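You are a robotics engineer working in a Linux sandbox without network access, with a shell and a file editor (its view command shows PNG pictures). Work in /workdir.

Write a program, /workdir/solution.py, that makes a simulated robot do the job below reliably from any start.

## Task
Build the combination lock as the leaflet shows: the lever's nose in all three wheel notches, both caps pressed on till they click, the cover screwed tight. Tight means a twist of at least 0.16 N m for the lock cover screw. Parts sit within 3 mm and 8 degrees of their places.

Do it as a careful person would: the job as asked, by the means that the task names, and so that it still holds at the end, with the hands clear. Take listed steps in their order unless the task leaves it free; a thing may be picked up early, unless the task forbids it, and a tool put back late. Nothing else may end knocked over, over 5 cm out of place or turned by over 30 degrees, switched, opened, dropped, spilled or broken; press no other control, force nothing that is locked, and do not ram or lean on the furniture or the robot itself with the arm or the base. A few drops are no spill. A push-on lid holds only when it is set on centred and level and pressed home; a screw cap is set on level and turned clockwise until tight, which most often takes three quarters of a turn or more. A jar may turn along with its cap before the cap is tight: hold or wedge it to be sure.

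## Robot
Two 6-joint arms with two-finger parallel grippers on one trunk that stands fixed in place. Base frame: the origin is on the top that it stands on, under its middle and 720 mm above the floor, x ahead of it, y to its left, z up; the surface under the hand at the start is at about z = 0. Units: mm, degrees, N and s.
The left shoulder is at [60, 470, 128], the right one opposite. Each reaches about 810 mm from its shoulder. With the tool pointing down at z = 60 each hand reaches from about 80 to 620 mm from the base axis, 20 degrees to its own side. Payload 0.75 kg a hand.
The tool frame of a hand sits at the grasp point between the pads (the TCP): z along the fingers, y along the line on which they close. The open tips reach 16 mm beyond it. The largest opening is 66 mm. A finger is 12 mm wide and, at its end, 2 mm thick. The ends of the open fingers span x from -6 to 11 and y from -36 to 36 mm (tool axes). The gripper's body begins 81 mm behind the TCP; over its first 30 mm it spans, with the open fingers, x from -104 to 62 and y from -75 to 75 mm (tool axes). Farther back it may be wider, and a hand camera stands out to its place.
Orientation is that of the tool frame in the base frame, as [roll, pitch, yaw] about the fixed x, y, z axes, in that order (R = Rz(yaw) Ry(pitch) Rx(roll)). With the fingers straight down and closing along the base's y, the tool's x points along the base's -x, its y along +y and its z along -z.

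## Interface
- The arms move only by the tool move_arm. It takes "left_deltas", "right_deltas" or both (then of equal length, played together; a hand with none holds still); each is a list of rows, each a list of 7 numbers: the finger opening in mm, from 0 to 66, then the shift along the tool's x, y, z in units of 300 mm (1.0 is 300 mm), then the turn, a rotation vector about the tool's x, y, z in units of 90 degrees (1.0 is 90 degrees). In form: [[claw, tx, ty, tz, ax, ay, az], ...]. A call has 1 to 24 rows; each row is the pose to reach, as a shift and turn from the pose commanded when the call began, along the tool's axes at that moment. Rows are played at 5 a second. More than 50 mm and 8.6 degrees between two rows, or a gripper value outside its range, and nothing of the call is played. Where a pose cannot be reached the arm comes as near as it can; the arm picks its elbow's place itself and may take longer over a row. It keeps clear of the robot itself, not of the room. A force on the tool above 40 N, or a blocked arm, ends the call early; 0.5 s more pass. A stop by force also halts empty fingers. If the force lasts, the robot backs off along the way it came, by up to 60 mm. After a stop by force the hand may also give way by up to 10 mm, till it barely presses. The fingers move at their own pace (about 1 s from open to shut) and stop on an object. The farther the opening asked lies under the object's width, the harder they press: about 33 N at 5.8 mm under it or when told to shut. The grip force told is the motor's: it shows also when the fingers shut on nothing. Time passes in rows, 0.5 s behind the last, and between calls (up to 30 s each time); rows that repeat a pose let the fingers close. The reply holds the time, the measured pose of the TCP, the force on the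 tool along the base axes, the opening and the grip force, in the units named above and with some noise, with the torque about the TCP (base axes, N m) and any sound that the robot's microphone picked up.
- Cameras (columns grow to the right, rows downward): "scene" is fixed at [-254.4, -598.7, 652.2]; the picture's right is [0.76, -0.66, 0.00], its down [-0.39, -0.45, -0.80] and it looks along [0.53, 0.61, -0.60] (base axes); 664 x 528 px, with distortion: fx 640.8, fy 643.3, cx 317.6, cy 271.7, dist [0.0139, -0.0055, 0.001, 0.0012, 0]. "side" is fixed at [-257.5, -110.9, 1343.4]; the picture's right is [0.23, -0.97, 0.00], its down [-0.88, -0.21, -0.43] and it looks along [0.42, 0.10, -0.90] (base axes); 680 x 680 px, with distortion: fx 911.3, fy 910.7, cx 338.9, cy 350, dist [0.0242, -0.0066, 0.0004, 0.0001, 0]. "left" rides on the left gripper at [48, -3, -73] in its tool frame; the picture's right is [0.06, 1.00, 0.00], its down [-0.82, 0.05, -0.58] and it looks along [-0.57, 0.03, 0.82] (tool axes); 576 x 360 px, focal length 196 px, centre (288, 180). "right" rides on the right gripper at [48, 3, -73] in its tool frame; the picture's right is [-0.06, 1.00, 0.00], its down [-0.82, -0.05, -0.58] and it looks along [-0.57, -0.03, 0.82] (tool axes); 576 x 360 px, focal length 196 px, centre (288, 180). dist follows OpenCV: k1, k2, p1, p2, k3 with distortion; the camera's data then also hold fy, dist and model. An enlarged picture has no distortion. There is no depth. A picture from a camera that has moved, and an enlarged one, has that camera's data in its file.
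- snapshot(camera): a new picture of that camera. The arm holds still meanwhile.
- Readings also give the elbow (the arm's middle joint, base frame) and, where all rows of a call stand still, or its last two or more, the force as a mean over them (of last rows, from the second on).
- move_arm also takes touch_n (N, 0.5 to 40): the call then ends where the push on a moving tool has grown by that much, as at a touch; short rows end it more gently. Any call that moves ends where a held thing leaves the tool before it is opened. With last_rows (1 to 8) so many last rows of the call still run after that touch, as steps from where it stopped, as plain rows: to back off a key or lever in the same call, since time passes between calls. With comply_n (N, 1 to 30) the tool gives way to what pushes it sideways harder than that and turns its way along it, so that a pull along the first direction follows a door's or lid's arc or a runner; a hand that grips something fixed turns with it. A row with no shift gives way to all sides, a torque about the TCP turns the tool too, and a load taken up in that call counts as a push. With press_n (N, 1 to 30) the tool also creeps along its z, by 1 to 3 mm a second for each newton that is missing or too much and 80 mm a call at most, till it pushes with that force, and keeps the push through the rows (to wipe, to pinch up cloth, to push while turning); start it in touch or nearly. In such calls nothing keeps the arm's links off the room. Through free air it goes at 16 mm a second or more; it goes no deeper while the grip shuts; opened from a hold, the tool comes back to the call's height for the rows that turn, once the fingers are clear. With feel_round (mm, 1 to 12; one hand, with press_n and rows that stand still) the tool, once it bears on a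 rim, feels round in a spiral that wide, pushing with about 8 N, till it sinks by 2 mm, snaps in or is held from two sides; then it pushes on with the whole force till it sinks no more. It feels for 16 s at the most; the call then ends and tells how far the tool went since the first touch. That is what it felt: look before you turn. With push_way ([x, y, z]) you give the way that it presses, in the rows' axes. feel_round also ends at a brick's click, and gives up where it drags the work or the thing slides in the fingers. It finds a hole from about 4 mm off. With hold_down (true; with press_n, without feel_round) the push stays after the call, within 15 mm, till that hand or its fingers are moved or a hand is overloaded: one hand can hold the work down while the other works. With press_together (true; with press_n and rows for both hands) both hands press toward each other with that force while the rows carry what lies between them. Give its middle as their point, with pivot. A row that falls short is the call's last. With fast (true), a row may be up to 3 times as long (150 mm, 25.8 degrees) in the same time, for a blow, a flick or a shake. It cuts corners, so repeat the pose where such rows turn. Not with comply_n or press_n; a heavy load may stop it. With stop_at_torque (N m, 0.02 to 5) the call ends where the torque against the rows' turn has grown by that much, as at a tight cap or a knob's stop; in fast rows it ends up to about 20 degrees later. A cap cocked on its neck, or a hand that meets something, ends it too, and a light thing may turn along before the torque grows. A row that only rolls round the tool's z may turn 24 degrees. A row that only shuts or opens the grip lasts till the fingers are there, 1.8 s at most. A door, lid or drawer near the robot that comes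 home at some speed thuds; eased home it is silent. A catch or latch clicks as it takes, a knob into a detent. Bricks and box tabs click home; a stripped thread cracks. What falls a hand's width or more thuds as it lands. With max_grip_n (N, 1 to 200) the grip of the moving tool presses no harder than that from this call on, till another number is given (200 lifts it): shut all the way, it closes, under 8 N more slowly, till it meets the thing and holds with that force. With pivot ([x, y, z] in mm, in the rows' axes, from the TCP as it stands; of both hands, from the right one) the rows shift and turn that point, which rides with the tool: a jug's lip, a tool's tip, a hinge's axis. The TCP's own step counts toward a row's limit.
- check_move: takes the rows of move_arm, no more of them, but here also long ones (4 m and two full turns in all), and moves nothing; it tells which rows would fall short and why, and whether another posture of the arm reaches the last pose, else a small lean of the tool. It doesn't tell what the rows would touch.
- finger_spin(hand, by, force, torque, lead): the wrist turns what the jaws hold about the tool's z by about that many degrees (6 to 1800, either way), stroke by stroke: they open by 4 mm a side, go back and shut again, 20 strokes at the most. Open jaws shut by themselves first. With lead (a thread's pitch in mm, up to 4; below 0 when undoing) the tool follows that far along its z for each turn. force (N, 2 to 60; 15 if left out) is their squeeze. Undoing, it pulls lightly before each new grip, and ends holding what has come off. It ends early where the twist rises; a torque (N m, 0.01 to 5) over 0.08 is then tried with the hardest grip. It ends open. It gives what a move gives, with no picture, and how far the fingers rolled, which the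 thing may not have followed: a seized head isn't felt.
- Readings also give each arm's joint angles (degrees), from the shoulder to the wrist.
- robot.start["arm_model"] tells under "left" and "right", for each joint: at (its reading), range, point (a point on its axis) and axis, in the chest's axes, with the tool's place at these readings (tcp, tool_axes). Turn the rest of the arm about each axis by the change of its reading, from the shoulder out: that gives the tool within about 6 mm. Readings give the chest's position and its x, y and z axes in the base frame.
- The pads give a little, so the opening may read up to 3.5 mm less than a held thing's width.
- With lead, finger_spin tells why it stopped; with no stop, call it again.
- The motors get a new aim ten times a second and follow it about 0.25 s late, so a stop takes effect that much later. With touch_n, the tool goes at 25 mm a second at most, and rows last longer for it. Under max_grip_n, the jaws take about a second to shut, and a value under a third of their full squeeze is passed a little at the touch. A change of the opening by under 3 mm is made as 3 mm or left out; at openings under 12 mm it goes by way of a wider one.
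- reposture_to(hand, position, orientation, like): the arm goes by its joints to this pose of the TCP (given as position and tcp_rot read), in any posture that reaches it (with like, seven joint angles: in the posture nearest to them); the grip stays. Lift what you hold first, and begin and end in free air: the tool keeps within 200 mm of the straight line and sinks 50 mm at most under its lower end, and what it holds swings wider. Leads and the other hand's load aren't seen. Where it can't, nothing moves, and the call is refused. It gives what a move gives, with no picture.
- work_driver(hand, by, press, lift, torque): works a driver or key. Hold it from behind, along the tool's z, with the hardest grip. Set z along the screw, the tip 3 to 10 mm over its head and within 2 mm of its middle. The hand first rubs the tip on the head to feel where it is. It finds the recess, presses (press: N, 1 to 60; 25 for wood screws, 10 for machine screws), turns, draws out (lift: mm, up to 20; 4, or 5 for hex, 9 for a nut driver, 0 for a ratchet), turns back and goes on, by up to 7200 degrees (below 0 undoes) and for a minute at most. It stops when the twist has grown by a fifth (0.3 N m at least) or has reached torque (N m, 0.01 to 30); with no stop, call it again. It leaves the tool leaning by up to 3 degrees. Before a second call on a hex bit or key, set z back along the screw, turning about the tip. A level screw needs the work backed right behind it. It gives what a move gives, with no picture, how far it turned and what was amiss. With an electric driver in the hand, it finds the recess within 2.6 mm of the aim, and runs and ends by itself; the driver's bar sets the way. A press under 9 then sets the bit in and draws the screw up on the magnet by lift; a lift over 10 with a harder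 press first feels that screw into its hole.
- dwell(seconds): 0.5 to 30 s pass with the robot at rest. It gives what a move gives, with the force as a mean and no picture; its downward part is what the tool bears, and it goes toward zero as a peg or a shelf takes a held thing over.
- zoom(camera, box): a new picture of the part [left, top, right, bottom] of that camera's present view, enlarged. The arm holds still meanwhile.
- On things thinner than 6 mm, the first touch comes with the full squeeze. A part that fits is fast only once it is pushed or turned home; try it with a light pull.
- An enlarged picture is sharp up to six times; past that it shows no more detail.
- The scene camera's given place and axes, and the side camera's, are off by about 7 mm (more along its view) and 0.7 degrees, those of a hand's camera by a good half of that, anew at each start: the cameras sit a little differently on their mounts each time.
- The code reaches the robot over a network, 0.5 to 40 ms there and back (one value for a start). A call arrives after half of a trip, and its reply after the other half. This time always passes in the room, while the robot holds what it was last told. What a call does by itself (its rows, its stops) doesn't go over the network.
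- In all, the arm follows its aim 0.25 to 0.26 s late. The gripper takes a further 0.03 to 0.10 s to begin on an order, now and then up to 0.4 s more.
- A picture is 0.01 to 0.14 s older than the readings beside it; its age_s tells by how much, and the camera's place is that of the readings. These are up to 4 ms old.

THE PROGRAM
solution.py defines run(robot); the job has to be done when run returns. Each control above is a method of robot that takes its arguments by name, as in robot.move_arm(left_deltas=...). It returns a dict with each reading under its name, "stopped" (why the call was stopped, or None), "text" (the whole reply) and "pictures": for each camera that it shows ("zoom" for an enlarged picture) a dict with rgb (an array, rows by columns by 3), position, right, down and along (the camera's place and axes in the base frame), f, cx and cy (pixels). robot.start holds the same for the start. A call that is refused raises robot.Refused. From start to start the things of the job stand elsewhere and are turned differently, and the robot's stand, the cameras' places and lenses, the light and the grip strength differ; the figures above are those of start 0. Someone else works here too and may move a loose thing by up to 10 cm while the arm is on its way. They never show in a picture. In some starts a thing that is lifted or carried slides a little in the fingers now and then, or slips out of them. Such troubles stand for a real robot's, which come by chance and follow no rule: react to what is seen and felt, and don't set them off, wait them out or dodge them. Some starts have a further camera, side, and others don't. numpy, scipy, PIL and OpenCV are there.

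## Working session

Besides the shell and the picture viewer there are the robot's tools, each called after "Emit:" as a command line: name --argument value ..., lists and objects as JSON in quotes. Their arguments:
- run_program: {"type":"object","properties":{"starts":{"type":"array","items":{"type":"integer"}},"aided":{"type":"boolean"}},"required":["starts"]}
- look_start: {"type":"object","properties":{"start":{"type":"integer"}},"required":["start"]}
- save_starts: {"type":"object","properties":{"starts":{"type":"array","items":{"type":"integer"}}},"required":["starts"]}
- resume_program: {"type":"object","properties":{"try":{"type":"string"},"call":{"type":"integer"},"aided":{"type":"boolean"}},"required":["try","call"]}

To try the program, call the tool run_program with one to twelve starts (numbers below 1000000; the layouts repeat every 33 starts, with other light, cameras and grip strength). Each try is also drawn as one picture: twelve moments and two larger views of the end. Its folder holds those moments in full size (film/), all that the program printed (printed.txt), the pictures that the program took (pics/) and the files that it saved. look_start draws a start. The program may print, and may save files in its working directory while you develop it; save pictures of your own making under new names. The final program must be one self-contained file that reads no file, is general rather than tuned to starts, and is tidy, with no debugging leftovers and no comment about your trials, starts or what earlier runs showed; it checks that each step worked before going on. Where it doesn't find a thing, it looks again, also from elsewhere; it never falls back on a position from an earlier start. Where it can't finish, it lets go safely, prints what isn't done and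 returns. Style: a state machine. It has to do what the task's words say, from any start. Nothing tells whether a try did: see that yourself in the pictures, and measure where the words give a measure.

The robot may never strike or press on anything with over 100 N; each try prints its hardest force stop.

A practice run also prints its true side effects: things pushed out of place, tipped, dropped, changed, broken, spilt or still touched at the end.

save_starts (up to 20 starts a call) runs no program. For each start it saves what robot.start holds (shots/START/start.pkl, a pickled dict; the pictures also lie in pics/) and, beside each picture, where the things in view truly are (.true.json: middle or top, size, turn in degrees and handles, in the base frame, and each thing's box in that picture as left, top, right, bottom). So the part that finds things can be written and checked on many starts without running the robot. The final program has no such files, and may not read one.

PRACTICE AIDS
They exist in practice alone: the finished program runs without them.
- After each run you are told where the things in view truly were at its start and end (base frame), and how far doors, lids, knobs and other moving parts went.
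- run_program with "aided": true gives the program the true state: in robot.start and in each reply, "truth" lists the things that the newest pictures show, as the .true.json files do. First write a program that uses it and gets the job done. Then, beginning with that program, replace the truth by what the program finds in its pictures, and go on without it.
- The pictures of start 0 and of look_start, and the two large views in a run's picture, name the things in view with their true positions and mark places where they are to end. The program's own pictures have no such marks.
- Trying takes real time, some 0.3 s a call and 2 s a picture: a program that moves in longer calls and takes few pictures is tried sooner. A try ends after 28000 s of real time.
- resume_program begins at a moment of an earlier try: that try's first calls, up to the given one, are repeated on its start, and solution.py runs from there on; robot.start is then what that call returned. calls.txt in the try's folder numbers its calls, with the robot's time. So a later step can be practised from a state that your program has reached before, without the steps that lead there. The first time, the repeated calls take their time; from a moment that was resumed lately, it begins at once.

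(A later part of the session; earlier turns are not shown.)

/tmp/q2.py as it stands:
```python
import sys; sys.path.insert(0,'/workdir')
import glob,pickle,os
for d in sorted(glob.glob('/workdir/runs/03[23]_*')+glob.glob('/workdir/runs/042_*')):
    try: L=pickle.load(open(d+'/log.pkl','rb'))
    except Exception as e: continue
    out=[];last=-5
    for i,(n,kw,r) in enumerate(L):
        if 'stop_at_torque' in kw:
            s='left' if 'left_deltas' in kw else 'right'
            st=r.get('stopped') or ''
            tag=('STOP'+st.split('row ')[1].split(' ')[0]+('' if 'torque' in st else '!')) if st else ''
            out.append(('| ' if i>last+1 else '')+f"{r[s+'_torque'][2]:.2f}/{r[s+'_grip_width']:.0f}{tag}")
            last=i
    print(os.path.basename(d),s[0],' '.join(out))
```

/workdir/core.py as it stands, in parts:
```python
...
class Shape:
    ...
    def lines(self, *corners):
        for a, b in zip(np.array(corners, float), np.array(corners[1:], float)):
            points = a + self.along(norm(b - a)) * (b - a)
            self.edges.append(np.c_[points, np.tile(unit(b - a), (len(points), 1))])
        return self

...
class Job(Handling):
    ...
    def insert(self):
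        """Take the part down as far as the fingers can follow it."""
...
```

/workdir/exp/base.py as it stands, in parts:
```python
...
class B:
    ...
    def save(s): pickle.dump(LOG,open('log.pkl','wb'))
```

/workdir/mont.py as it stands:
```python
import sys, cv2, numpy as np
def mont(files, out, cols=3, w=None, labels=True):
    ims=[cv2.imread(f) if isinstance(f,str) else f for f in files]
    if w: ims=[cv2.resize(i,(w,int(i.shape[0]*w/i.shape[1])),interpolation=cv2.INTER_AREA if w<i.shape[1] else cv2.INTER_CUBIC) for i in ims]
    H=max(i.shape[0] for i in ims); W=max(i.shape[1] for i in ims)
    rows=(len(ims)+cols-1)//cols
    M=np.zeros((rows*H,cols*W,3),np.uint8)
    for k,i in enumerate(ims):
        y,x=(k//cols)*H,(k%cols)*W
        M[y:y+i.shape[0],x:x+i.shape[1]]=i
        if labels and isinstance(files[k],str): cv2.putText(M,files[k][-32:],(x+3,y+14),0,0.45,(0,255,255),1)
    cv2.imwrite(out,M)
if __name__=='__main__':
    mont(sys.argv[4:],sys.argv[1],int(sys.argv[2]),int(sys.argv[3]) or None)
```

Emit:
run_program --starts '[77,91,113,119,68,104,115,76,74,88,67,69]'

```text
start 77: the program ran to its end; ended at 1258 s after 662 calls; force stops 0; side effects: none; picture: runs/043_start77/film.png
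truly, at the start (base frame, mm): brass lock wheel middle [216.0, 330.0, 21.0], turned -46.0 degrees; wheel spacer middle [293.0, 355.0, 20.0], turned -81.0 degrees; steel lock wheel middle [145.0, 229.0, 21.0], turned -141.0 degrees; wheel spacer middle [302.0, 298.0, 20.0], turned -81.0 degrees; copper lock wheel middle [132.0, 318.0, 21.0], turned -11.0 degrees; wheel spacer middle [310.0, 240.0, 20.0], turned -81.0 degrees; drive disc middle [229.0, 241.0, 21.0], turned -81.0 degrees; lock bolt middle [303.0, -124.0, 28.0], turned 83.0 degrees; lock lever middle [158.0, -156.0, 12.0], turned 146.0 degrees; relock spring middle [342.0, -198.0, 18.0], turned 9.0 degrees; relock plunger middle [364.0, -245.0, 21.0], turned 7.0 degrees; lock cover middle [416.0, 130.0, 39.0], turned -93.0 degrees; post cap middle [227.0, -259.0, 16.0], turned -142.0 degrees; lever cap middle [432.0, -20.0, 6.0], turned 54.0 degrees; lock cover screw middle [167.0, 139.0, 4.0], turned -83.0 degrees; lock cover screw middle [503.0, -226.0, 4.0], turned 73.0 degrees
truly, at the end (base frame, mm): brass lock wheel middle [278.0, 72.0, 37.0], turned -90.0 degrees; wheel spacer middle [278.0, 72.0, 41.0], turned -127.0 degrees; steel lock wheel middle [278.0, 73.0, 45.0], turned -90.0 degrees; wheel spacer middle [278.0, 73.0, 59.0], turned -109.0 degrees; copper lock wheel middle [278.0, 73.0, 54.0], turned -90.0 degrees; wheel spacer middle [278.0, 72.0, 50.0], turned -98.0 degrees; drive disc middle [278.0, 73.0, 64.0], turned -78.0 degrees; lock bolt middle [278.0, 5.0, 47.0], turned -90.0 degrees; lock lever middle [279.0, 34.0, 46.0], turned -89.0 degrees; relock spring middle [309.0, 36.0, 37.0], turned -65.0 degrees; relock plunger middle [309.0, 36.0, 56.0], turned -173.0 degrees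; lock cover middle [278.0, 50.0, 62.0], turned -89.0 degrees; post cap middle [278.0, 72.0, 74.0], turned 97.0 degrees; lever cap middle [278.0, 26.0, 64.0], turned -96.0 degrees; lock cover screw middle [310.0, 106.0, 81.0], turned -40.0 degrees; lamp hood middle [425.0, -445.0, 50.0], turned -90.0 degrees
The lock is built.

start 91: the program ran to its end; ended at 1190 s after 618 calls; force stops 0; side effects: none; picture: runs/043_start91/film.png
truly, at the start (base frame, mm): brass lock wheel middle [209.0, 309.0, 21.0], turned -56.0 degrees; wheel spacer middle [289.0, 320.0, 20.0], turned -91.0 degrees; steel lock wheel middle [122.0, 221.0, 21.0], turned -151.0 degrees; wheel spacer middle [288.0, 262.0, 20.0], turned -91.0 degrees; copper lock wheel middle [124.0, 310.0, 21.0], turned -21.0 degrees; wheel spacer middle [287.0, 204.0, 20.0], turned -91.0 degrees; drive disc middle [207.0, 219.0, 21.0], turned -91.0 degrees; lock bolt middle [121.0, -300.0, 18.0], turned -150.0 degrees; lock lever middle [300.0, -293.0, 12.0], turned 70.0 degrees; relock spring middle [213.0, -80.0, 18.0], turned 38.0 degrees; relock plunger middle [81.0, -52.0, 11.0], turned 172.0 degrees; lock cover middle [373.0, 70.0, 39.0], turned -100.0 degrees; post cap middle [419.0, -139.0, 6.0], turned -146.0 degrees; lever cap middle [132.0, -30.0, 6.0], turned 34.0 degrees; lock cover screw middle [127.0, 63.0, 4.0], turned 164.0 degrees; lock cover screw middle [265.0, -104.0, 14.0], turned 4.0 degrees
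truly, at the end (base frame, mm): brass lock wheel middle [228.0, 72.0, 37.0], turned -90.0 degrees; wheel spacer middle [228.0, 72.0, 41.0], turned -134.0 degrees; steel lock wheel middle [228.0, 72.0, 45.0], turned -90.0 degrees; wheel spacer middle [228.0, 72.0, 50.0], turned -119.0 degrees; copper lock wheel middle [228.0, 72.0, 54.0], turned -90.0 degrees; wheel spacer middle [228.0, 72.0, 59.0], turned -120.0 degrees; drive disc middle [228.0, 72.0, 64.0], turned -105.0 degrees; lock bolt middle [228.0, 5.0, 47.0], turned -90.0 degrees; lock lever middle [228.0, 35.0, 46.0], turned -91.0 degrees; relock spring middle [259.0, 36.0, 37.0], turned -36.0 degrees; relock plunger middle [259.0, 36.0, 56.0], turned 172.0 degrees; lock cover middle [228.0, 51.0, 62.0], turned -90.0 degrees; post cap middle [228.0, 72.0, 74.0], turned -54.0 degrees; lever cap middle [228.0, 27.0, 64.0], turned 20.0 degrees; lock cover screw middle [260.0, 106.0, 81.0], turned -171.0 degrees; lock cover screw middle [197.0, -4.0, 81.0], turned -81.0 degrees
The lock is built.

start 113: the program ran to its end; ended at 1450 s after 738 calls; force stops 0; side effects: none; picture: runs/043_start113/film.png
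truly, at the start (base frame, mm): brass lock wheel middle [224.0, 347.0, 21.0], turned -33.0 degrees; wheel spacer middle [294.0, 389.0, 20.0], turned -68.0 degrees; steel lock wheel middle [179.0, 232.0, 21.0], turned -128.0 degrees; wheel spacer middle [315.0, 335.0, 20.0], turned -68.0 degrees; copper lock wheel middle [145.0, 315.0, 21.0], turned 2.0 degrees; wheel spacer middle [337.0, 281.0, 20.0], turned -68.0 degrees; drive disc middle [258.0, 263.0, 21.0], turned -68.0 degrees; lock bolt middle [237.0, -212.0, 28.0], turned -99.0 degrees; lock lever middle [368.0, -124.0, 22.0], turned 54.0 degrees; relock spring middle [164.0, -3.0, 8.0], turned -6.0 degrees; relock plunger middle [125.0, 53.0, 11.0], turned 89.0 degrees; lock cover middle [445.0, 146.0, 39.0], turned -92.0 degrees; post cap middle [306.0, -305.0, 6.0], turned 83.0 degrees; lever cap middle [372.0, -291.0, 6.0], turned -40.0 degrees; lock cover screw middle [462.0, -20.0, 4.0], turned 101.0 degrees; lock cover screw middle [75.0, -19.0, 4.0], turned -174.0 degrees
truly, at the end (base frame, mm): brass lock wheel middle [278.0, 72.0, 37.0], turned -90.0 degrees; wheel spacer middle [278.0, 72.0, 50.0], turned -109.0 degrees; steel lock wheel middle [278.0, 72.0, 45.0], turned -90.0 degrees; wheel spacer middle [278.0, 72.0, 41.0], turned -116.0 degrees; copper lock wheel middle [278.0, 72.0, 54.0], turned -90.0 degrees; wheel spacer middle [278.0, 72.0, 59.0], turned -100.0 degrees; drive disc middle [278.0, 72.0, 64.0], turned -90.0 degrees; lock bolt middle [278.0, 5.0, 47.0], turned -91.0 degrees; lock lever middle [279.0, 35.0, 46.0], turned -90.0 degrees; relock spring middle [309.0, 36.0, 37.0], turned 55.0 degrees; relock plunger middle [309.0, 36.0, 56.0], turned 149.0 degrees; lock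 cover middle [278.0, 51.0, 62.0], turned -90.0 degrees; lever cap middle [279.0, 26.0, 64.0], turned -146.0 degrees; lock cover screw middle [247.0, -4.0, 81.0], turned -50.0 degrees; lock cover screw middle [310.0, 106.0, 81.0], turned 160.0 degrees; lamp hood middle [425.0, -445.0, 50.0], turned -90.0 degrees
The lock is built.

start 119: the program ran to its end; ended at 2088 s after 1038 calls; force stops 0; side effects: none; picture: runs/043_start119/film.png
truly, at the start (base frame, mm): brass lock wheel middle [281.0, 345.0, 21.0], turned -85.0 degrees; wheel spacer middle [357.0, 316.0, 20.0], turned -120.0 degrees; steel lock wheel middle [163.0, 309.0, 21.0], turned -180.0 degrees; wheel spacer middle [328.0, 266.0, 20.0], turned -120.0 degrees; copper lock wheel middle [207.0, 387.0, 21.0], turned -50.0 degrees; wheel spacer middle [300.0, 215.0, 20.0], turned -120.0 degrees; drive disc middle [237.0, 266.0, 21.0], turned -120.0 degrees; lock bolt middle [272.0, -222.0, 28.0], turned 36.0 degrees; lock lever middle [163.0, 17.0, 12.0], turned 67.0 degrees; relock spring middle [106.0, -262.0, 8.0], turned 99.0 degrees; relock plunger middle [156.0, -223.0, 11.0], turned -140.0 degrees; lock cover middle [458.0, 118.0, 39.0], turned -92.0 degrees; post cap middle [338.0, -63.0, 6.0], turned -36.0 degrees; lever cap middle [314.0, -308.0, 6.0], turned 101.0 degrees; lock cover screw middle [375.0, 11.0, 4.0], turned 38.0 degrees; lock cover screw middle [237.0, -279.0, 14.0], turned 166.0 degrees
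truly, at the end (base frame, mm): brass lock wheel middle [278.0, 72.0, 37.0], turned -90.0 degrees; wheel spacer middle [278.0, 72.0, 41.0], turned -164.0 degrees; steel lock wheel middle [278.0, 73.0, 45.0], turned -90.0 degrees; wheel spacer middle [278.0, 73.0, 50.0], turned -149.0 degrees; copper lock wheel middle [278.0, 73.0, 54.0], turned -90.0 degrees; wheel spacer middle [278.0, 72.0, 59.0], turned -150.0 degrees; drive disc middle [278.0, 72.0, 64.0], turned -135.0 degrees; lock bolt middle [278.0, 4.0, 47.0], turned -90.0 degrees; lock lever middle [278.0, 34.0, 46.0], turned -91.0 degrees; relock spring middle [309.0, 37.0, 37.0], turned -5.0 degrees; relock plunger middle [310.0, 36.0, 56.0], turned -4.0 degrees; lock cover middle [278.0, 51.0, 62.0], turned -90.0 degrees; post cap middle [278.0, 72.0, 74.0], turned 15.0 degrees; lever cap middle [278.0, 25.0, 64.0], turned -19.0 degrees; lock cover screw middle [247.0, -4.0, 81.0], turned -81.0 degrees; lock cover screw middle [310.0, 106.0, 81.0], turned -21.0 degrees
The lock is built.

start 68: the program ran to its end; ended at 1526 s after 773 calls; force stops 0; side effects: none; picture: runs/043_start68/film.png
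truly, at the start (base frame, mm): brass lock wheel middle [345.0, 376.0, 21.0], turned -66.0 degrees; wheel spacer middle [426.0, 373.0, 20.0], turned -101.0 degrees; steel lock wheel middle [244.0, 304.0, 21.0], turned -161.0 degrees; wheel spacer middle [414.0, 316.0, 20.0], turned -101.0 degrees; copper lock wheel middle [261.0, 393.0, 21.0], turned -31.0 degrees; wheel spacer middle [403.0, 259.0, 20.0], turned -101.0 degrees; drive disc middle [327.0, 288.0, 21.0], turned -101.0 degrees; lock bolt middle [51.0, -109.0, 18.0], turned 146.0 degrees; lock lever middle [363.0, -314.0, 12.0], turned -73.0 degrees; relock spring middle [301.0, -173.0, 18.0], turned -64.0 degrees; relock plunger middle [73.0, 113.0, 11.0], turned 57.0 degrees; lock cover middle [437.0, 65.0, 39.0], turned -168.0 degrees; post cap middle [339.0, -164.0, 16.0], turned 31.0 degrees; lever cap middle [146.0, -69.0, 6.0], turned -73.0 degrees; lock cover screw middle [405.0, -35.0, 4.0], turned -137.0 degrees; lock cover screw middle [311.0, -81.0, 14.0], turned 4.0 degrees
truly, at the end (base frame, mm): brass lock wheel middle [278.0, 72.0, 37.0], turned -90.0 degrees; wheel spacer middle [278.0, 72.0, 50.0], turned -144.0 degrees; steel lock wheel middle [278.0, 72.0, 45.0], turned -90.0 degrees; wheel spacer middle [278.0, 72.0, 59.0], turned -133.0 degrees; copper lock wheel middle [278.0, 73.0, 54.0], turned -90.0 degrees; wheel spacer middle [278.0, 72.0, 41.0], turned -149.0 degrees; drive disc middle [278.0, 72.0, 64.0], turned -131.0 degrees; lock bolt middle [278.0, 5.0, 47.0], turned -91.0 degrees; lock lever middle [278.0, 35.0, 46.0], turned -89.0 degrees; relock spring middle [309.0, 37.0, 37.0], turned -138.0 degrees; lock cover middle [278.0, 51.0, 62.0], turned -90.0 degrees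; post cap middle [278.0, 72.0, 74.0], turned -43.0 degrees; lever cap middle [278.0, 27.0, 64.0], turned -147.0 degrees; lock cover screw middle [310.0, 106.0, 81.0], turned 169.0 degrees; lock cover screw middle [247.0, -4.0, 81.0], turned -50.0 degrees; lamp hood middle [425.0, -445.0, 50.0], turned -90.0 degrees
The lock is built.

start 104: the program ran to its end; ended at 1528 s after 768 calls; force stops 0; side effects: none; picture: runs/043_start104/film.png
truly, at the start (base frame, mm): brass lock wheel middle [267.0, 325.0, 21.0], turned -41.0 degrees; wheel spacer middle [342.0, 357.0, 20.0], turned -76.0 degrees; steel lock wheel middle [207.0, 216.0, 21.0], turned -136.0 degrees; wheel spacer middle [356.0, 300.0, 20.0], turned -76.0 degrees; copper lock wheel middle [185.0, 304.0, 21.0], turned -6.0 degrees; wheel spacer middle [370.0, 244.0, 20.0], turned -76.0 degrees; drive disc middle [290.0, 237.0, 21.0], turned -76.0 degrees; lock bolt middle [75.0, -175.0, 18.0], turned -82.0 degrees; lock lever middle [413.0, -36.0, 12.0], turned 1.0 degrees; relock spring middle [478.0, -39.0, 8.0], turned 5.0 degrees; relock plunger middle [76.0, -110.0, 11.0], turned 154.0 degrees; lock cover middle [422.0, 80.0, 39.0], turned -90.0 degrees; post cap middle [276.0, -145.0, 16.0], turned -12.0 degrees; lever cap middle [164.0, -54.0, 6.0], turned 73.0 degrees; lock cover screw middle [191.0, -143.0, 4.0], turned 136.0 degrees; lock cover screw middle [301.0, -313.0, 4.0], turned -125.0 degrees
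truly, at the end (base frame, mm): brass lock wheel middle [278.0, 72.0, 37.0], turned -90.0 degrees; wheel spacer middle [278.0, 72.0, 50.0], turned -105.0 degrees; steel lock wheel middle [278.0, 72.0, 45.0], turned -90.0 degrees; wheel spacer middle [278.0, 72.0, 41.0], turned -121.0 degrees; copper lock wheel middle [278.0, 72.0, 54.0], turned -89.0 degrees; wheel spacer middle [278.0, 72.0, 59.0], turned -90.0 degrees; drive disc middle [278.0, 72.0, 64.0], turned -83.0 degrees; lock bolt middle [278.0, 5.0, 47.0], turned -92.0 degrees; lock lever middle [279.0, 35.0, 46.0], turned -90.0 degrees; relock plunger middle [309.0, 35.0, 56.0], turned -77.0 degrees; lock cover middle [278.0, 50.0, 62.0], turned -90.0 degrees; post cap middle [278.0, 72.0, 74.0], turned -148.0 degrees; lever cap middle [279.0, 26.0, 64.0], turned -26.0 degrees; lock cover screw middle [247.0, -4.0, 81.0], turned 93.0 degrees; lamp hood middle [425.0, -445.0, 50.0], turned -90.0 degrees; green heat filter middle [295.0, -353.0, 37.0], turned -90.0 degrees
The lock is built.

start 115: the program ran to its end; ended at 1761 s after 890 calls; force stops 0; side effects: none; picture: runs/043_start115/film.png
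truly, at the start (base frame, mm): brass lock wheel middle [280.0, 567.0, 21.0], turned -30.0 degrees; wheel spacer middle [347.0, 613.0, 20.0], turned -65.0 degrees; steel lock wheel middle [242.0, 450.0, 21.0], turned -125.0 degrees; wheel spacer middle [372.0, 561.0, 20.0], turned -65.0 degrees; copper lock wheel middle [203.0, 531.0, 21.0], turned 5.0 degrees; wheel spacer middle [397.0, 509.0, 20.0], turned -65.0 degrees; drive disc middle [319.0, 486.0, 21.0], turned -65.0 degrees; lock bolt middle [255.0, -39.0, 28.0], turned 168.0 degrees; lock lever middle [40.0, 181.0, 12.0], turned 72.0 degrees; relock spring middle [157.0, -111.0, 8.0], turned 37.0 degrees; relock plunger middle [155.0, 295.0, 11.0], turned 21.0 degrees; lock cover middle [419.0, 300.0, 39.0], turned -79.0 degrees; post cap middle [164.0, -67.0, 6.0], turned 78.0 degrees; lever cap middle [383.0, 18.0, 8.0], turned 90.0 degrees; lock cover screw middle [91.0, 121.0, 4.0], turned 72.0 degrees; lock cover screw middle [308.0, -111.0, 4.0], turned -115.0 degrees
truly, at the end (base frame, mm): brass lock wheel middle [278.0, 272.0, 37.0], turned -90.0 degrees; wheel spacer middle [278.0, 272.0, 50.0], turned -140.0 degrees; steel lock wheel middle [278.0, 273.0, 45.0], turned -88.0 degrees; wheel spacer middle [278.0, 272.0, 41.0], turned -152.0 degrees; copper lock wheel middle [278.0, 272.0, 54.0], turned -91.0 degrees; wheel spacer middle [278.0, 272.0, 59.0], turned -114.0 degrees; drive disc middle [278.0, 272.0, 64.0], turned -126.0 degrees; lock bolt middle [277.0, 205.0, 47.0], turned -90.0 degrees; lock lever middle [277.0, 235.0, 46.0], turned -90.0 degrees; relock spring middle [308.0, 236.0, 37.0], turned -40.0 degrees; relock plunger middle [308.0, 236.0, 56.0], turned 49.0 degrees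; lock cover middle [278.0, 250.0, 62.0], turned -90.0 degrees; post cap middle [278.0, 272.0, 74.0], turned 106.0 degrees; lever cap middle [277.0, 227.0, 64.0], turned -90.0 degrees; lock cover screw middle [246.0, 196.0, 81.0], turned -170.0 degrees; lamp hood middle [425.0, -245.0, 50.0], turned -90.0 degrees
The lock is built.

start 76: the program ran to its end; ended at 1235 s after 639 calls; force stops 0; side effects: none; picture: runs/043_start76/film.png
truly, at the start (base frame, mm): brass lock wheel middle [370.0, 323.0, 21.0], turned -67.0 degrees; wheel spacer middle [451.0, 319.0, 20.0], turned -102.0 degrees; steel lock wheel middle [268.0, 253.0, 21.0], turned -162.0 degrees; wheel spacer middle [439.0, 262.0, 20.0], turned -102.0 degrees; copper lock wheel middle [287.0, 341.0, 21.0], turned -32.0 degrees; wheel spacer middle [426.0, 206.0, 20.0], turned -102.0 degrees; drive disc middle [351.0, 235.0, 21.0], turned -102.0 degrees; lock bolt middle [133.0, 134.0, 18.0], turned 73.0 degrees; lock lever middle [102.0, -244.0, 12.0], turned 12.0 degrees; relock spring middle [185.0, 136.0, 8.0], turned -82.0 degrees; relock plunger middle [287.0, -290.0, 11.0], turned 36.0 degrees; lock cover middle [451.0, 63.0, 39.0], turned 179.0 degrees; post cap middle [111.0, -128.0, 6.0], turned 155.0 degrees; lever cap middle [485.0, -54.0, 6.0], turned 81.0 degrees; lock cover screw middle [234.0, -355.0, 4.0], turned -125.0 degrees; lock cover screw middle [238.0, -241.0, 14.0], turned -117.0 degrees
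truly, at the end (base frame, mm): brass lock wheel middle [278.0, 73.0, 37.0], turned -90.0 degrees; wheel spacer middle [278.0, 72.0, 59.0], turned -104.0 degrees; steel lock wheel middle [278.0, 72.0, 45.0], turned -91.0 degrees; wheel spacer middle [278.0, 72.0, 50.0], turned -119.0 degrees; copper lock wheel middle [278.0, 72.0, 54.0], turned -90.0 degrees; wheel spacer middle [278.0, 72.0, 41.0], turned -149.0 degrees; drive disc middle [278.0, 73.0, 64.0], turned -117.0 degrees; lock bolt middle [278.0, 4.0, 47.0], turned -91.0 degrees; lock lever middle [278.0, 34.0, 46.0], turned -89.0 degrees; relock spring middle [310.0, 36.0, 37.0], turned -23.0 degrees; relock plunger middle [309.0, 37.0, 56.0], turned -175.0 degrees; lock cover middle [278.0, 51.0, 62.0], turned -90.0 degrees; post cap middle [278.0, 72.0, 74.0], turned 5.0 degrees; lever cap middle [278.0, 26.0, 64.0], turned -131.0 degrees; lock cover screw middle [310.0, 106.0, 81.0], turned -125.0 degrees; lock cover screw middle [247.0, -4.0, 81.0], turned 129.0 degrees
The lock is built.

start 74: the program ran to its end; ended at 1299 s after 665 calls; force stops 0; side effects: none; picture: runs/043_start74/film.png
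truly, at the start (base frame, mm): brass lock wheel middle [303.0, 341.0, 21.0], turned -51.0 degrees; wheel spacer middle [382.0, 359.0, 20.0], turned -86.0 degrees; steel lock wheel middle [224.0, 245.0, 21.0], turned -146.0 degrees; wheel spacer middle [386.0, 301.0, 20.0], turned -86.0 degrees; copper lock wheel middle [218.0, 335.0, 21.0], turned -16.0 degrees; wheel spacer middle [390.0, 243.0, 20.0], turned -86.0 degrees; drive disc middle [309.0, 251.0, 21.0], turned -86.0 degrees; lock bolt middle [151.0, -102.0, 26.0], turned -38.0 degrees; lock lever middle [87.0, 110.0, 12.0], turned -111.0 degrees; relock spring middle [152.0, -253.0, 6.0], turned -84.0 degrees; relock plunger middle [375.0, 169.0, 11.0], turned 46.0 degrees; lock cover middle [387.0, 73.0, 39.0], turned 178.0 degrees; post cap middle [157.0, -315.0, 6.0], turned -82.0 degrees; lever cap middle [28.0, -97.0, 6.0], turned -143.0 degrees; lock cover screw middle [319.0, -38.0, 4.0], turned -45.0 degrees; lock cover screw middle [337.0, -88.0, 4.0], turned -16.0 degrees
truly, at the end (base frame, mm): brass lock wheel middle [228.0, 72.0, 37.0], turned -91.0 degrees; wheel spacer middle [228.0, 72.0, 50.0], turned -142.0 degrees; steel lock wheel middle [228.0, 72.0, 45.0], turned -89.0 degrees; wheel spacer middle [227.0, 72.0, 59.0], turned -99.0 degrees; copper lock wheel middle [228.0, 72.0, 54.0], turned -89.0 degrees; wheel spacer middle [228.0, 72.0, 41.0], turned -98.0 degrees; drive disc middle [228.0, 72.0, 64.0], turned -116.0 degrees; lock bolt middle [228.0, 4.0, 47.0], turned -90.0 degrees; lock lever middle [228.0, 34.0, 46.0], turned -90.0 degrees; relock spring middle [259.0, 36.0, 37.0], turned -83.0 degrees; relock plunger middle [259.0, 36.0, 56.0], turned 123.0 degrees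; lock cover middle [227.0, 51.0, 62.0], turned -90.0 degrees; post cap middle [228.0, 72.0, 74.0], turned 41.0 degrees; lever cap middle [227.0, 26.0, 64.0], turned 41.0 degrees; lock cover screw middle [259.0, 106.0, 81.0], turned -169.0 degrees; lock cover screw middle [197.0, -4.0, 81.0], turned 37.0 degrees
The lock is built.

start 88: the program ran to its end; ended at 1446 s after 724 calls; force stops 0; side effects: none; picture: runs/043_start88/film.png
truly, at the start (base frame, mm): brass lock wheel middle [264.0, 371.0, 21.0], turned -45.0 degrees; wheel spacer middle [341.0, 397.0, 20.0], turned -80.0 degrees; steel lock wheel middle [196.0, 267.0, 21.0], turned -140.0 degrees; wheel spacer middle [351.0, 340.0, 20.0], turned -80.0 degrees; copper lock wheel middle [180.0, 356.0, 21.0], turned -10.0 degrees; wheel spacer middle [361.0, 283.0, 20.0], turned -80.0 degrees; drive disc middle [280.0, 282.0, 21.0], turned -80.0 degrees; lock bolt middle [304.0, -265.0, 27.0], turned -94.0 degrees; lock lever middle [247.0, -270.0, 17.0], turned 85.0 degrees; relock spring middle [233.0, -172.0, 18.0], turned 128.0 degrees; relock plunger middle [124.0, -10.0, 11.0], turned 77.0 degrees; lock cover middle [416.0, 108.0, 39.0], turned -90.0 degrees; post cap middle [107.0, -286.0, 6.0], turned -22.0 degrees; lever cap middle [419.0, 13.0, 6.0], turned 17.0 degrees; lock cover screw middle [143.0, -174.0, 4.0], turned -138.0 degrees; lock cover screw middle [95.0, -135.0, 4.0], turned -12.0 degrees
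truly, at the end (base frame, mm): brass lock wheel middle [278.0, 72.0, 37.0], turned -91.0 degrees; wheel spacer middle [278.0, 72.0, 50.0], turned -127.0 degrees; steel lock wheel middle [278.0, 72.0, 45.0], turned -90.0 degrees; wheel spacer middle [278.0, 72.0, 41.0], turned -125.0 degrees; copper lock wheel middle [278.0, 72.0, 54.0], turned -90.0 degrees; wheel spacer middle [278.0, 72.0, 59.0], turned -107.0 degrees; drive disc middle [278.0, 73.0, 64.0], turned -96.0 degrees; lock bolt middle [278.0, 4.0, 47.0], turned -91.0 degrees; lock lever middle [279.0, 34.0, 46.0], turned -91.0 degrees; relock spring middle [309.0, 36.0, 37.0], turned 39.0 degrees; relock plunger middle [309.0, 36.0, 56.0], turned 136.0 degrees; lock cover middle [278.0, 50.0, 62.0], turned -89.0 degrees; post cap middle [278.0, 72.0, 74.0], turned -172.0 degrees; lever cap middle [279.0, 26.0, 64.0], turned 77.0 degrees; lock cover screw middle [247.0, -4.0, 81.0], turned -31.0 degrees; lock cover screw middle [310.0, 106.0, 81.0], turned -24.0 degrees
The lock is built.

start 67: the program ran to its end; ended at 1588 s after 823 calls; force stops 0; side effects: none; picture: runs/043_start67/film.png
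truly, at the start (base frame, mm): brass lock wheel middle [272.0, 343.0, 21.0], turned -41.0 degrees; wheel spacer middle [347.0, 374.0, 20.0], turned -76.0 degrees; steel lock wheel middle [211.0, 235.0, 21.0], turned -136.0 degrees; wheel spacer middle [361.0, 318.0, 20.0], turned -76.0 degrees; copper lock wheel middle [190.0, 322.0, 21.0], turned -6.0 degrees; wheel spacer middle [375.0, 261.0, 20.0], turned -76.0 degrees; drive disc middle [294.0, 255.0, 21.0], turned -76.0 degrees; lock bolt middle [129.0, -258.0, 18.0], turned 92.0 degrees; lock lever middle [181.0, -56.0, 12.0], turned -133.0 degrees; relock spring middle [400.0, -54.0, 8.0], turned -169.0 degrees; relock plunger middle [231.0, -204.0, 21.0], turned -144.0 degrees; lock cover middle [426.0, 54.0, 39.0], turned -108.0 degrees; post cap middle [351.0, -84.0, 10.0], turned 4.0 degrees; lever cap middle [384.0, -167.0, 16.0], turned -7.0 degrees; lock cover screw middle [183.0, -181.0, 4.0], turned -41.0 degrees; lock cover screw middle [130.0, -4.0, 4.0], turned 30.0 degrees
truly, at the end (base frame, mm): brass lock wheel middle [278.0, 72.0, 37.0], turned -90.0 degrees; wheel spacer middle [278.0, 72.0, 59.0], turned -135.0 degrees; steel lock wheel middle [278.0, 72.0, 45.0], turned -90.0 degrees; wheel spacer middle [278.0, 72.0, 50.0], turned -105.0 degrees; copper lock wheel middle [278.0, 72.0, 54.0], turned -90.0 degrees; wheel spacer middle [278.0, 72.0, 41.0], turned -120.0 degrees; drive disc middle [278.0, 72.0, 64.0], turned -105.0 degrees; lock bolt middle [278.0, 4.0, 47.0], turned -91.0 degrees; lock lever middle [278.0, 34.0, 46.0], turned -86.0 degrees; relock spring middle [309.0, 36.0, 37.0], turned -136.0 degrees; relock plunger middle [309.0, 36.0, 56.0], turned 6.0 degrees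; lock cover middle [278.0, 51.0, 62.0], turned -90.0 degrees; post cap middle [278.0, 72.0, 74.0], turned -177.0 degrees; lever cap middle [278.0, 26.0, 64.0], turned -95.0 degrees; lock cover screw middle [247.0, -4.0, 81.0], turned 145.0 degrees; lock cover screw middle [310.0, 106.0, 81.0], turned -15.0 degrees
The lock is built.

start 69: the program ran to its end; ended at 1754 s after 864 calls; force stops 0; side effects: none; picture: runs/043_start69/film.png
truly, at the start (base frame, mm): brass lock wheel middle [372.0, 366.0, 21.0], turned -48.0 degrees; wheel spacer middle [450.0, 388.0, 20.0], turned -83.0 degrees; steel lock wheel middle [299.0, 266.0, 21.0], turned -143.0 degrees; wheel spacer middle [457.0, 331.0, 20.0], turned -83.0 degrees; copper lock wheel middle [287.0, 355.0, 21.0], turned -13.0 degrees; wheel spacer middle [464.0, 273.0, 20.0], turned -83.0 degrees; drive disc middle [383.0, 276.0, 21.0], turned -83.0 degrees; lock bolt middle [500.0, -217.0, 18.0], turned 144.0 degrees; lock lever middle [268.0, -260.0, 22.0], turned -71.0 degrees; relock spring middle [389.0, -146.0, 6.0], turned 90.0 degrees; relock plunger middle [502.0, -74.0, 11.0], turned 180.0 degrees; lock cover middle [437.0, 114.0, 39.0], turned 152.0 degrees; post cap middle [103.0, -64.0, 6.0], turned 92.0 degrees; lever cap middle [133.0, -176.0, 6.0], turned 14.0 degrees; lock cover screw middle [386.0, -29.0, 4.0], turned 42.0 degrees; lock cover screw middle [104.0, -9.0, 4.0], turned 131.0 degrees
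truly, at the end (base frame, mm): brass lock wheel middle [278.0, 73.0, 37.0], turned -90.0 degrees; wheel spacer middle [277.0, 72.0, 50.0], turned -125.0 degrees; steel lock wheel middle [278.0, 73.0, 45.0], turned -90.0 degrees; wheel spacer middle [278.0, 72.0, 59.0], turned -156.0 degrees; copper lock wheel middle [278.0, 72.0, 54.0], turned -89.0 degrees; wheel spacer middle [278.0, 72.0, 41.0], turned -97.0 degrees; drive disc middle [278.0, 73.0, 64.0], turned -127.0 degrees; lock bolt middle [278.0, 5.0, 47.0], turned -89.0 degrees; lock lever middle [277.0, 35.0, 46.0], turned -88.0 degrees; relock spring middle [309.0, 37.0, 37.0], turned 23.0 degrees; relock plunger middle [309.0, 36.0, 56.0], turned -149.0 degrees; lock cover middle [278.0, 50.0, 62.0], turned -90.0 degrees; post cap middle [278.0, 72.0, 74.0], turned 32.0 degrees; lever cap middle [277.0, 27.0, 64.0], turned 105.0 degrees; lock cover screw middle [310.0, 106.0, 81.0], turned -40.0 degrees; lock cover screw middle [247.0, -4.0, 81.0], turned -26.0 degrees
The lock is built.
```

```bash
cd /workdir; for d in runs/043_*; do echo "--- $d  pecks $(grep -c PECK $d/notes.txt) surveys $(grep -c '== survey' $d/notes.txt)"; grep -h "TROUBLE\|>> \|CLOSER\|WATCHDOG" $d/notes.txt | grep -v "torque grew\|heard: snap" | grep -v ">> [a-z_]* stops so far: [0-9]*$" | cut -c1-190; done; sed -i "s#glob.glob('/workdir/runs/03\[23\]_\*')+glob.glob('/workdir/runs/042_\*')#glob.glob('/workdir/runs/043_*')#" /tmp/q2.py; ./py -W ignore /tmp/q2.py
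```

```text
--- runs/043_start104  pecks 2 surveys 2
[380] CLOSER plunger [  71. -111.] 2 0.0 False
[387] CLOSER plunger [184. 174.] 3 0.21 [183.8  168.56   6.48 -79.22  62.27  79.22]
[387] TROUBLE look_closer Trouble('the plunger is not to be seen')
--- runs/043_start113  pecks 0 surveys 2
[352] CLOSER spring [160.  -2.] 3 0.0 False
[358] CLOSER spring [ 75. -16.] 3 0.21 [ 78.05 -21.96  13.87 -81.31  30.82 109.97]
[358] TROUBLE look_closer Trouble('the spring is not to be seen')
[599]   >> move_arm stopped in row 16 (right hand): the held thing left the tool; the commanded pose is now the measured one
--- runs/043_start115  pecks 0 surveys 3
[260] CLOSER post cap [162. -69.] 3 0.0 False
[260] TROUBLE look_closer Trouble('the post cap is not to be seen')
[608]   >> move_arm stopped in row 16 (left hand): the held thing left the tool; the commanded pose is now the measured one
[699]   >> move_arm stopped in row 5 (left hand): the held thing left the tool; the commanded pose is now the measured one
[699] TROUBLE grasp Trouble('the arm was stopped while rising')
--- runs/043_start119  pecks 5 surveys 4
[271] CLOSER post cap [112.  60.] 3 0.0 False
[271] TROUBLE look_closer Trouble('the post cap is not to be seen')
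[435]   >> move_arm stopped in row 13 (right hand): the held thing left the tool; the commanded pose is now the measured one
[435] TROUBLE align Trouble('the arm was stopped on its way')
[567]   >> move_arm stopped in row 5 (left hand): the held thing left the tool; the commanded pose is now the measured one
[567] TROUBLE grasp Trouble('the arm was stopped while rising')
--- runs/043_start67  pecks 5 surveys 2
[536]   >> move_arm stopped in row 16 (right hand): the held thing left the tool; the commanded pose is now the measured one
[640]   >> move_arm stopped in row 5 (right hand): the held thing left the tool; the commanded pose is now the measured one
[640] TROUBLE grasp Trouble('the arm was stopped while rising')
--- runs/043_start68  pecks 3 surveys 2
[101]   >> move_arm stopped in row 5 (left hand): the held thing left the tool; the commanded pose is now the measured one
[101] TROUBLE grasp Trouble('the arm was stopped while rising')
[610]   >> move_arm stopped in row 14 (right hand): the held thing left the tool; the commanded pose is now the measured one
[628] CLOSER screw 2 [398. -32.] 3 0.54 [400.39 -29.07   4.57 -28.96  72.03  37.08]
[698]   >> move_arm stopped in row 15 (left hand): the held thing left the tool; the commanded pose is now the measured one
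--- runs/043_start69  pecks 4 surveys 2
[293] CLOSER bolt [ 499. -214.] 3 0.45 [ 495.31 -211.03    1.26   -0.01   -0.    144.48]
[420] CLOSER spring [107.  71.] 3 0.74 [108.98  68.59  -0.08  -0.01   0.01   0.  ]
[531] TROUBLE peck Trouble('the lock is not where it was')
[644] CLOSER screw 1 [308. -34.] 3 0.29 [313.57 -31.63   7.42 -49.16  59.29  87.82]
[652] CLOSER screw 1 [131. -40.] 3 0.6 [133.23 -43.02   5.83  39.79  68.43 -50.93]
[707]   >> move_arm stopped in row 16 (right hand): the held thing left the tool; the commanded pose is now the measured one
--- runs/043_start74  pecks 2 surveys 1
[514]   >> move_arm stopped in row 16 (right hand): the held thing left the tool; the commanded pose is now the measured one
[591]   >> move_arm stopped in row 16 (left hand): the held thing left the tool; the commanded pose is now the measured one
--- runs/043_start76  pecks 2 surveys 1
[207] CLOSER spacer 3 [453. 317.] 3 0.72 [448.87 318.7   18.06   0.    -0.01  -0.  ]
--- runs/043_start77  pecks 6 surveys 1
--- runs/043_start88  pecks 0 surveys 1
[263] CLOSER bolt [ 302. -264.] 3 0.66 [ 302.87 -263.79    8.89   12.34   12.75  -92.87]
[482]   >> move_arm stopped in row 14 (left hand): the held thing left the tool; the commanded pose is now the measured one
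--- runs/043_start91  pecks 2 surveys 1
[467]   >> move_arm stopped in row 16 (right hand): the held thing left the tool; the commanded pose is now the measured one
[545]   >> move_arm stopped in row 13 (left hand): the held thing left the tool; the commanded pose is now the measured one
043_start104 l | 0.14/26 0.08/25 0.05/25 | -0.09/25STOP22 | -0.12/25STOP21
043_start113 l | -0.06/25STOP13 | -0.07/25STOP9
043_start115 l | 0.51/24 | -0.08/24STOP11
043_start119 l | -0.04/25STOP21 | -0.05/25STOP9
043_start67 l | -0.10/25STOP9 | -0.03/25STOP7
043_start68 l | -0.04/26STOP13 | 0.12/25 0.42/25 -0.05/25STOP6
043_start69 l | 0.42/25 -0.05/24STOP6 | -0.06/24STOP14
043_start74 l | -0.07/25STOP12 | -0.06/25STOP22
043_start76 l | 0.17/25 -0.08/25STOP14 | -0.10/25STOP13
043_start77 l | 0.13/25 -0.01/25STOP18 | 0.06/25 -0.05/25STOP13
043_start88 l | 0.32/25 -0.05/25STOP8 | 0.12/25 0.10/25 0.12/25 | 0.12/25 0.16/25 0.18/25 | 0.12/25 0.12/25 0.14/25 | 0.12/25 0.15/25 0.15/25 | 0.26/25 -0.08/25STOP9
043_start91 l | -0.07/25STOP19 | -0.07/25STOP22
```

```bash
cd /workdir; ls runs/043_start77/film; python3 - <<'E'
from PIL import Image
ims=[Image.open(f'/workdir/runs/043_start{s}/film.png') for s in (77,104,115)]
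print(ims[0].size)
w,h=ims[0].size
out=Image.new('RGB',(w,3*int(h*.42)))
for k,im in enumerate(ims): out.paste(im.crop((0,h-int(h*.42),w,h)),(0,k*int(h*.42)))
out.thumbnail((1500,1500)); out.save('/tmp/m.png')
E
```

```text
00_0s.png
01_42s.png
02_83s.png
03_129s.png
04_209s.png
05_291s.png
06_448s.png
07_618s.png
08_802s.png
09_940s.png
10_1102s.png
11_1258s.png
(1280, 1000)
```

View /tmp/m.png

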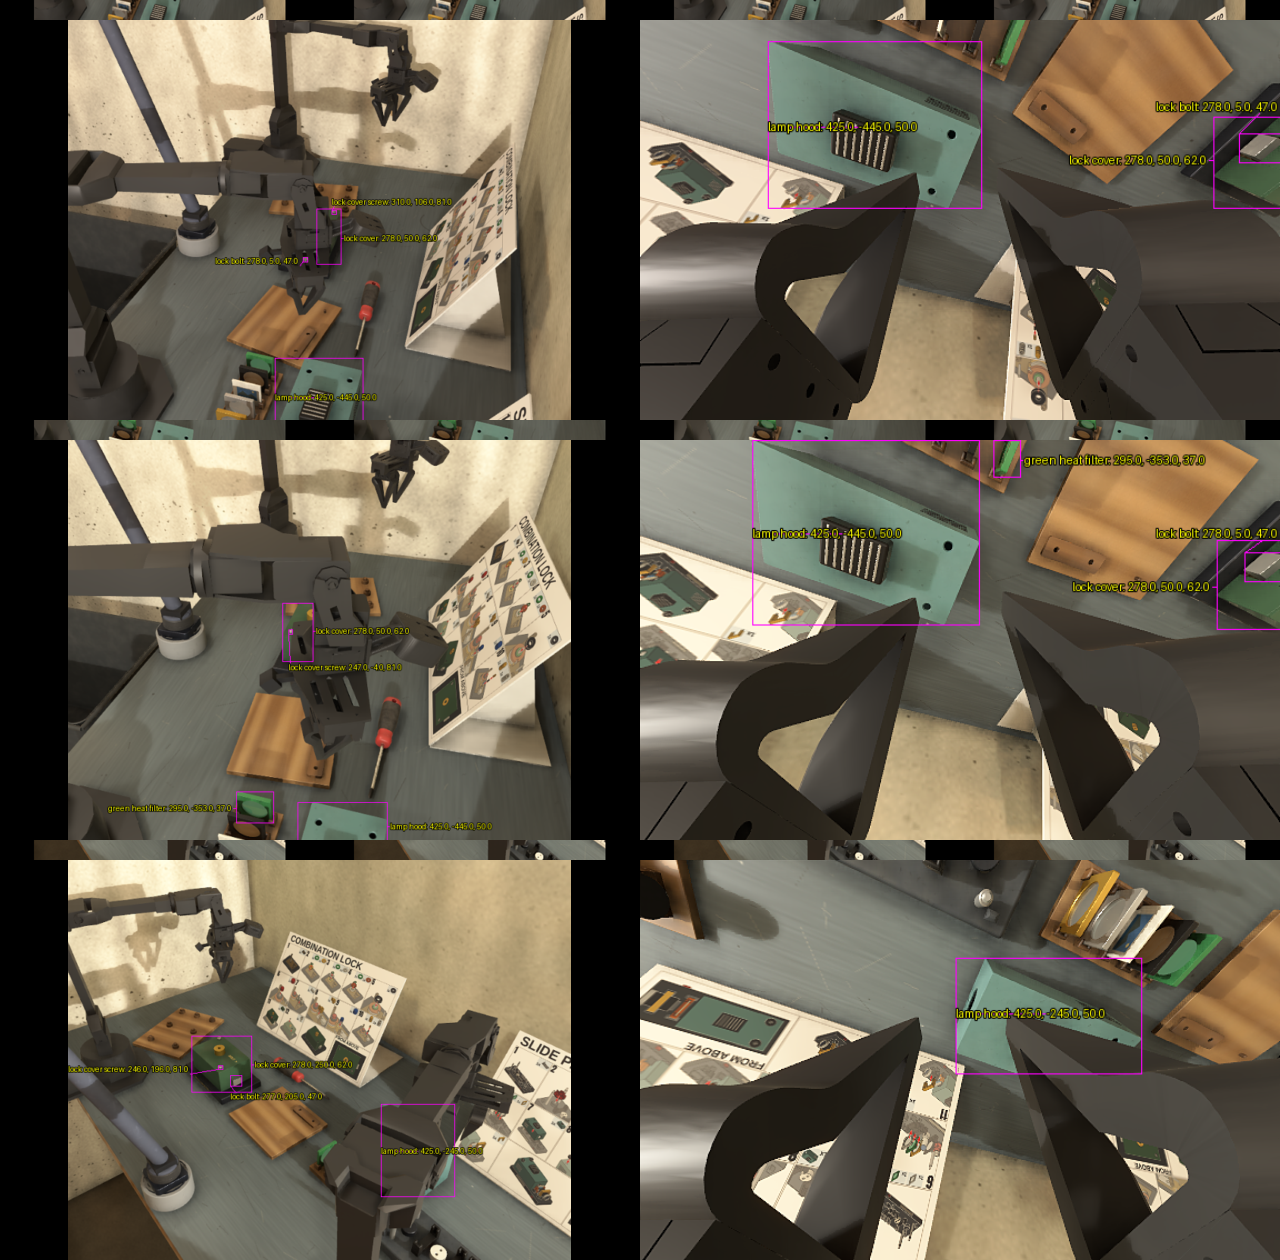

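```bash
cd /workdir; cat > /tmp/q12.py <<'E'
import sys; sys.path.insert(0,'/workdir')
from dev.ctx import *
fs=[]
for s in (77,104,115):
    R=Run(f'043_start{s}')
    T=[n for n,l in R.lines('^TIGHTEN True')]
    for n in T: fs.append(R.files[n+1])
print(' '.join(fs))
E
python3 mont.py /tmp/m.png 3 480 $(./py -W ignore /tmp/q12.py); for x in "115 699" "119 567" "119 435" "67 640" "68 101"; do set -- $x; echo "-- $1"; grep -B14 "^\[$2\] TROUBLE" runs/043_start$1/notes.txt | grep "PLAN\|grip \|AT " | cut -c1-170; done; echo; grep -B26 -A22 "^\[531\] TROUBLE" runs/043_start69/notes.txt | grep -v "land \|RSS" | cut -c1-170
```

```text
-- 115
[692] PLAN screwdriver left 14.4 [180.48 -27.44  10.02] tilts [3, 3] [ 42.  35.  79.  -2.  69. -43.] [ 82.  16. 110.   1.  57.  21.] pt [-146.5    0.     7.8]
[696] AT screwdriver 0.6 257
[698]   grip 31.7 33.2 miss [ 0.07  0.   -1.28]
-- 119
[560] PLAN lever left 4.7 final tilts [10, 10] [ 79.  34.  80.  -6.  74. -32.] [ 61.  26.  88.   5.  58. 149.] pt [ 1.24  0.   21.6 ]
[564] AT lever 0.6 221
[566]   grip 17.7 33.1 miss [0.47 0.   0.8 ]
-- 119
[427] PLAN bolt right 4.9 final tilts [5, 5] [ 53.   8. 119.  -6.  54. -71.] [63. 41. 62.  4. 80. 61.] pt [ 2.37 -0.2  25.75]
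[431] AT bolt 0.65 290
[433]   grip 56.6 32.9 miss [-0.51 -0.   -0.91]
-- 67
[632] PLAN screwdriver right 11.1 final tilts [17, 44] [82. 35. 81. -2. 81. -7.] [ 53.  10.  93.  36.  46. 125.] pt [-105.17    0.    -20.3 ]
[635] AT screwdriver 0.6 215
[639]   grip 26.0 33.6 miss [-0.13 -0.   -0.53]
-- 68
[95] PLAN brass wheel left 3.7 final tilts [10, 10] [ 22.   7. 124.  -6.  58. -30.] [ 63.  31.  80.  -3.  78. -15.] pt [ 3.07 -0.   10.76]
[98] AT brass wheel 0.74 168
[100]   grip 52.8 30.8 miss [-1.27  0.   -1.68]

[509] == plan screw 1 call 509 t 971.6 real 1940 cpu 305
[509] PLAN screw 1 right 10.4 final tilts [46, 30] [  63.   18.  125.   79.   38. -123.] [ 81.  32.  73. -31.  80. -77.] pt [ 4.75  0.   13.6 ]
[511] == approach screw 1 call 511 t 991.5 real 1976 cpu 318
[514]   fit 187 SCREW [-0.6   1.02  0.07  0.03  0.02  0.95] score 0.64 n 147
[514] AT screw 1 0.64 147
[514] == grasp screw 1 call 514 t 998.4 real 1982 cpu 319
[518]   grip 9.9 32.8 miss [ 1.09 -0.   -0.19]
[519] == align screw 1 call 519 t 1008.3 real 1991 cpu 319
[523]   fit 188 COVER [-0.19 -1.06  0.01 -0.    0.   -0.61] score 0.31 n 198
[523]   fit 189 COVER [-0.05 -1.09  0.02 -0.    0.   -0.44] score 0.31 n 198
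[523]   fit 190 SCREW [-0.09  0.08 -0.36  0.04  0.36  0.63] score 0.71 n 126
[523]   HELD [-0.19  0.05 -0.34  0.04  0.36  0.63] [0.71]
[523] == enter screw 1 call 523 t 1015.4 real 2000 cpu 319
[528]   push 7.0 0 [-0.67  1.85  5.61] [-0.8, 6.2, 11.2] 9.9
[528] == peck screw 1 call 528 t 1024.8 real 2014 cpu 319
[531]   fit 191 COVER [ 0.16  0.39  0.01 -0.    0.   -0.49] score 0.27 n 200
[531]   fit 192 COVER [ 0.38  0.61  0.01 -0.    0.   -0.74] score 0.28 n 199
[531] TROUBLE peck Trouble('the lock is not where it was')
[531] == put_back screw 1 call 531 t 1026.1 real 2018 cpu 319
[540]   fit 193 SCREW [-0.17  2.54  0.11  0.03  0.02  0.61] score 0.63 n 149
[540]   fit 194 SCREW [-0.18  2.59  0.09  0.04  0.02  0.58] score 0.64 n 148
[540] DOWN screw 1 0.63
[540] == clear screw 1 call 540 t 1041.2 real 2039 cpu 319
[547] == survey screw 1 call 547 t 1052.7 real 2050 cpu 319
[637] CAL 0.2953300297198562 [array([ 1.29,  0.42,  0.07, -5.25,  1.05,  7.32]), array([ 1.29, -0.3 , -0.11, -3.59,  0.04,  1.  ])] [array([ 0.01, -3.63,  0.51,  0.49, -0
[637] FOUND screw 1 [(134, -46, 0.26, 0.4), (385, -34, 0.22, 0.38), (-24, -57, 0.19, 0.27), (-34, -59, 0.18, 0.24), (364, 368, 0.15, 0.07), (449, 335, 0.13, 0.05), (244, 
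[637] FOUND screw 2 [(385, -34, 0.22, 0.38), (-24, -57, 0.19, 0.27), (-34, -59, 0.18, 0.24), (364, 368, 0.15, 0.07), (449, 335, 0.13, 0.05), (244, -91, 0.13, 0.0), (441, 
[637] FOUND screw 1 [(302, -41, 0.38, 0.41), (336, 7, 0.34, 0.38), (-26, 262, 0.33, 0.0), (505, 153, 0.3, 0.0), (307, -13, 0.29, 0.04), (506, -27, 0.25, 0.0), (68, -13, 0
[637] == choose screw 1 call 637 t 1217.5 real 2253 cpu 367
[637] == plan screw 1 call 637 t 1217.5 real 2253 cpu 367
[637] == look_closer screw 1 call 637 t 1217.5 real 2284 cpu 398
[644] CLOSER screw 1 [308. -34.] 3 0.29 [313.57 -31.63   7.42 -49.16  59.29  87.82]
[644]     hue screw 1 [0.11 0.  ] 0.29
[644] == plan screw 1 call 644 t 1263.7 real 2325 cpu 406
[644] == look_closer screw 1 call 644 t 1263.7 real 2325 cpu 406
[652] CLOSER screw 1 [131. -40.] 3 0.6 [133.23 -43.02   5.83  39.79  68.43 -50.93]
```

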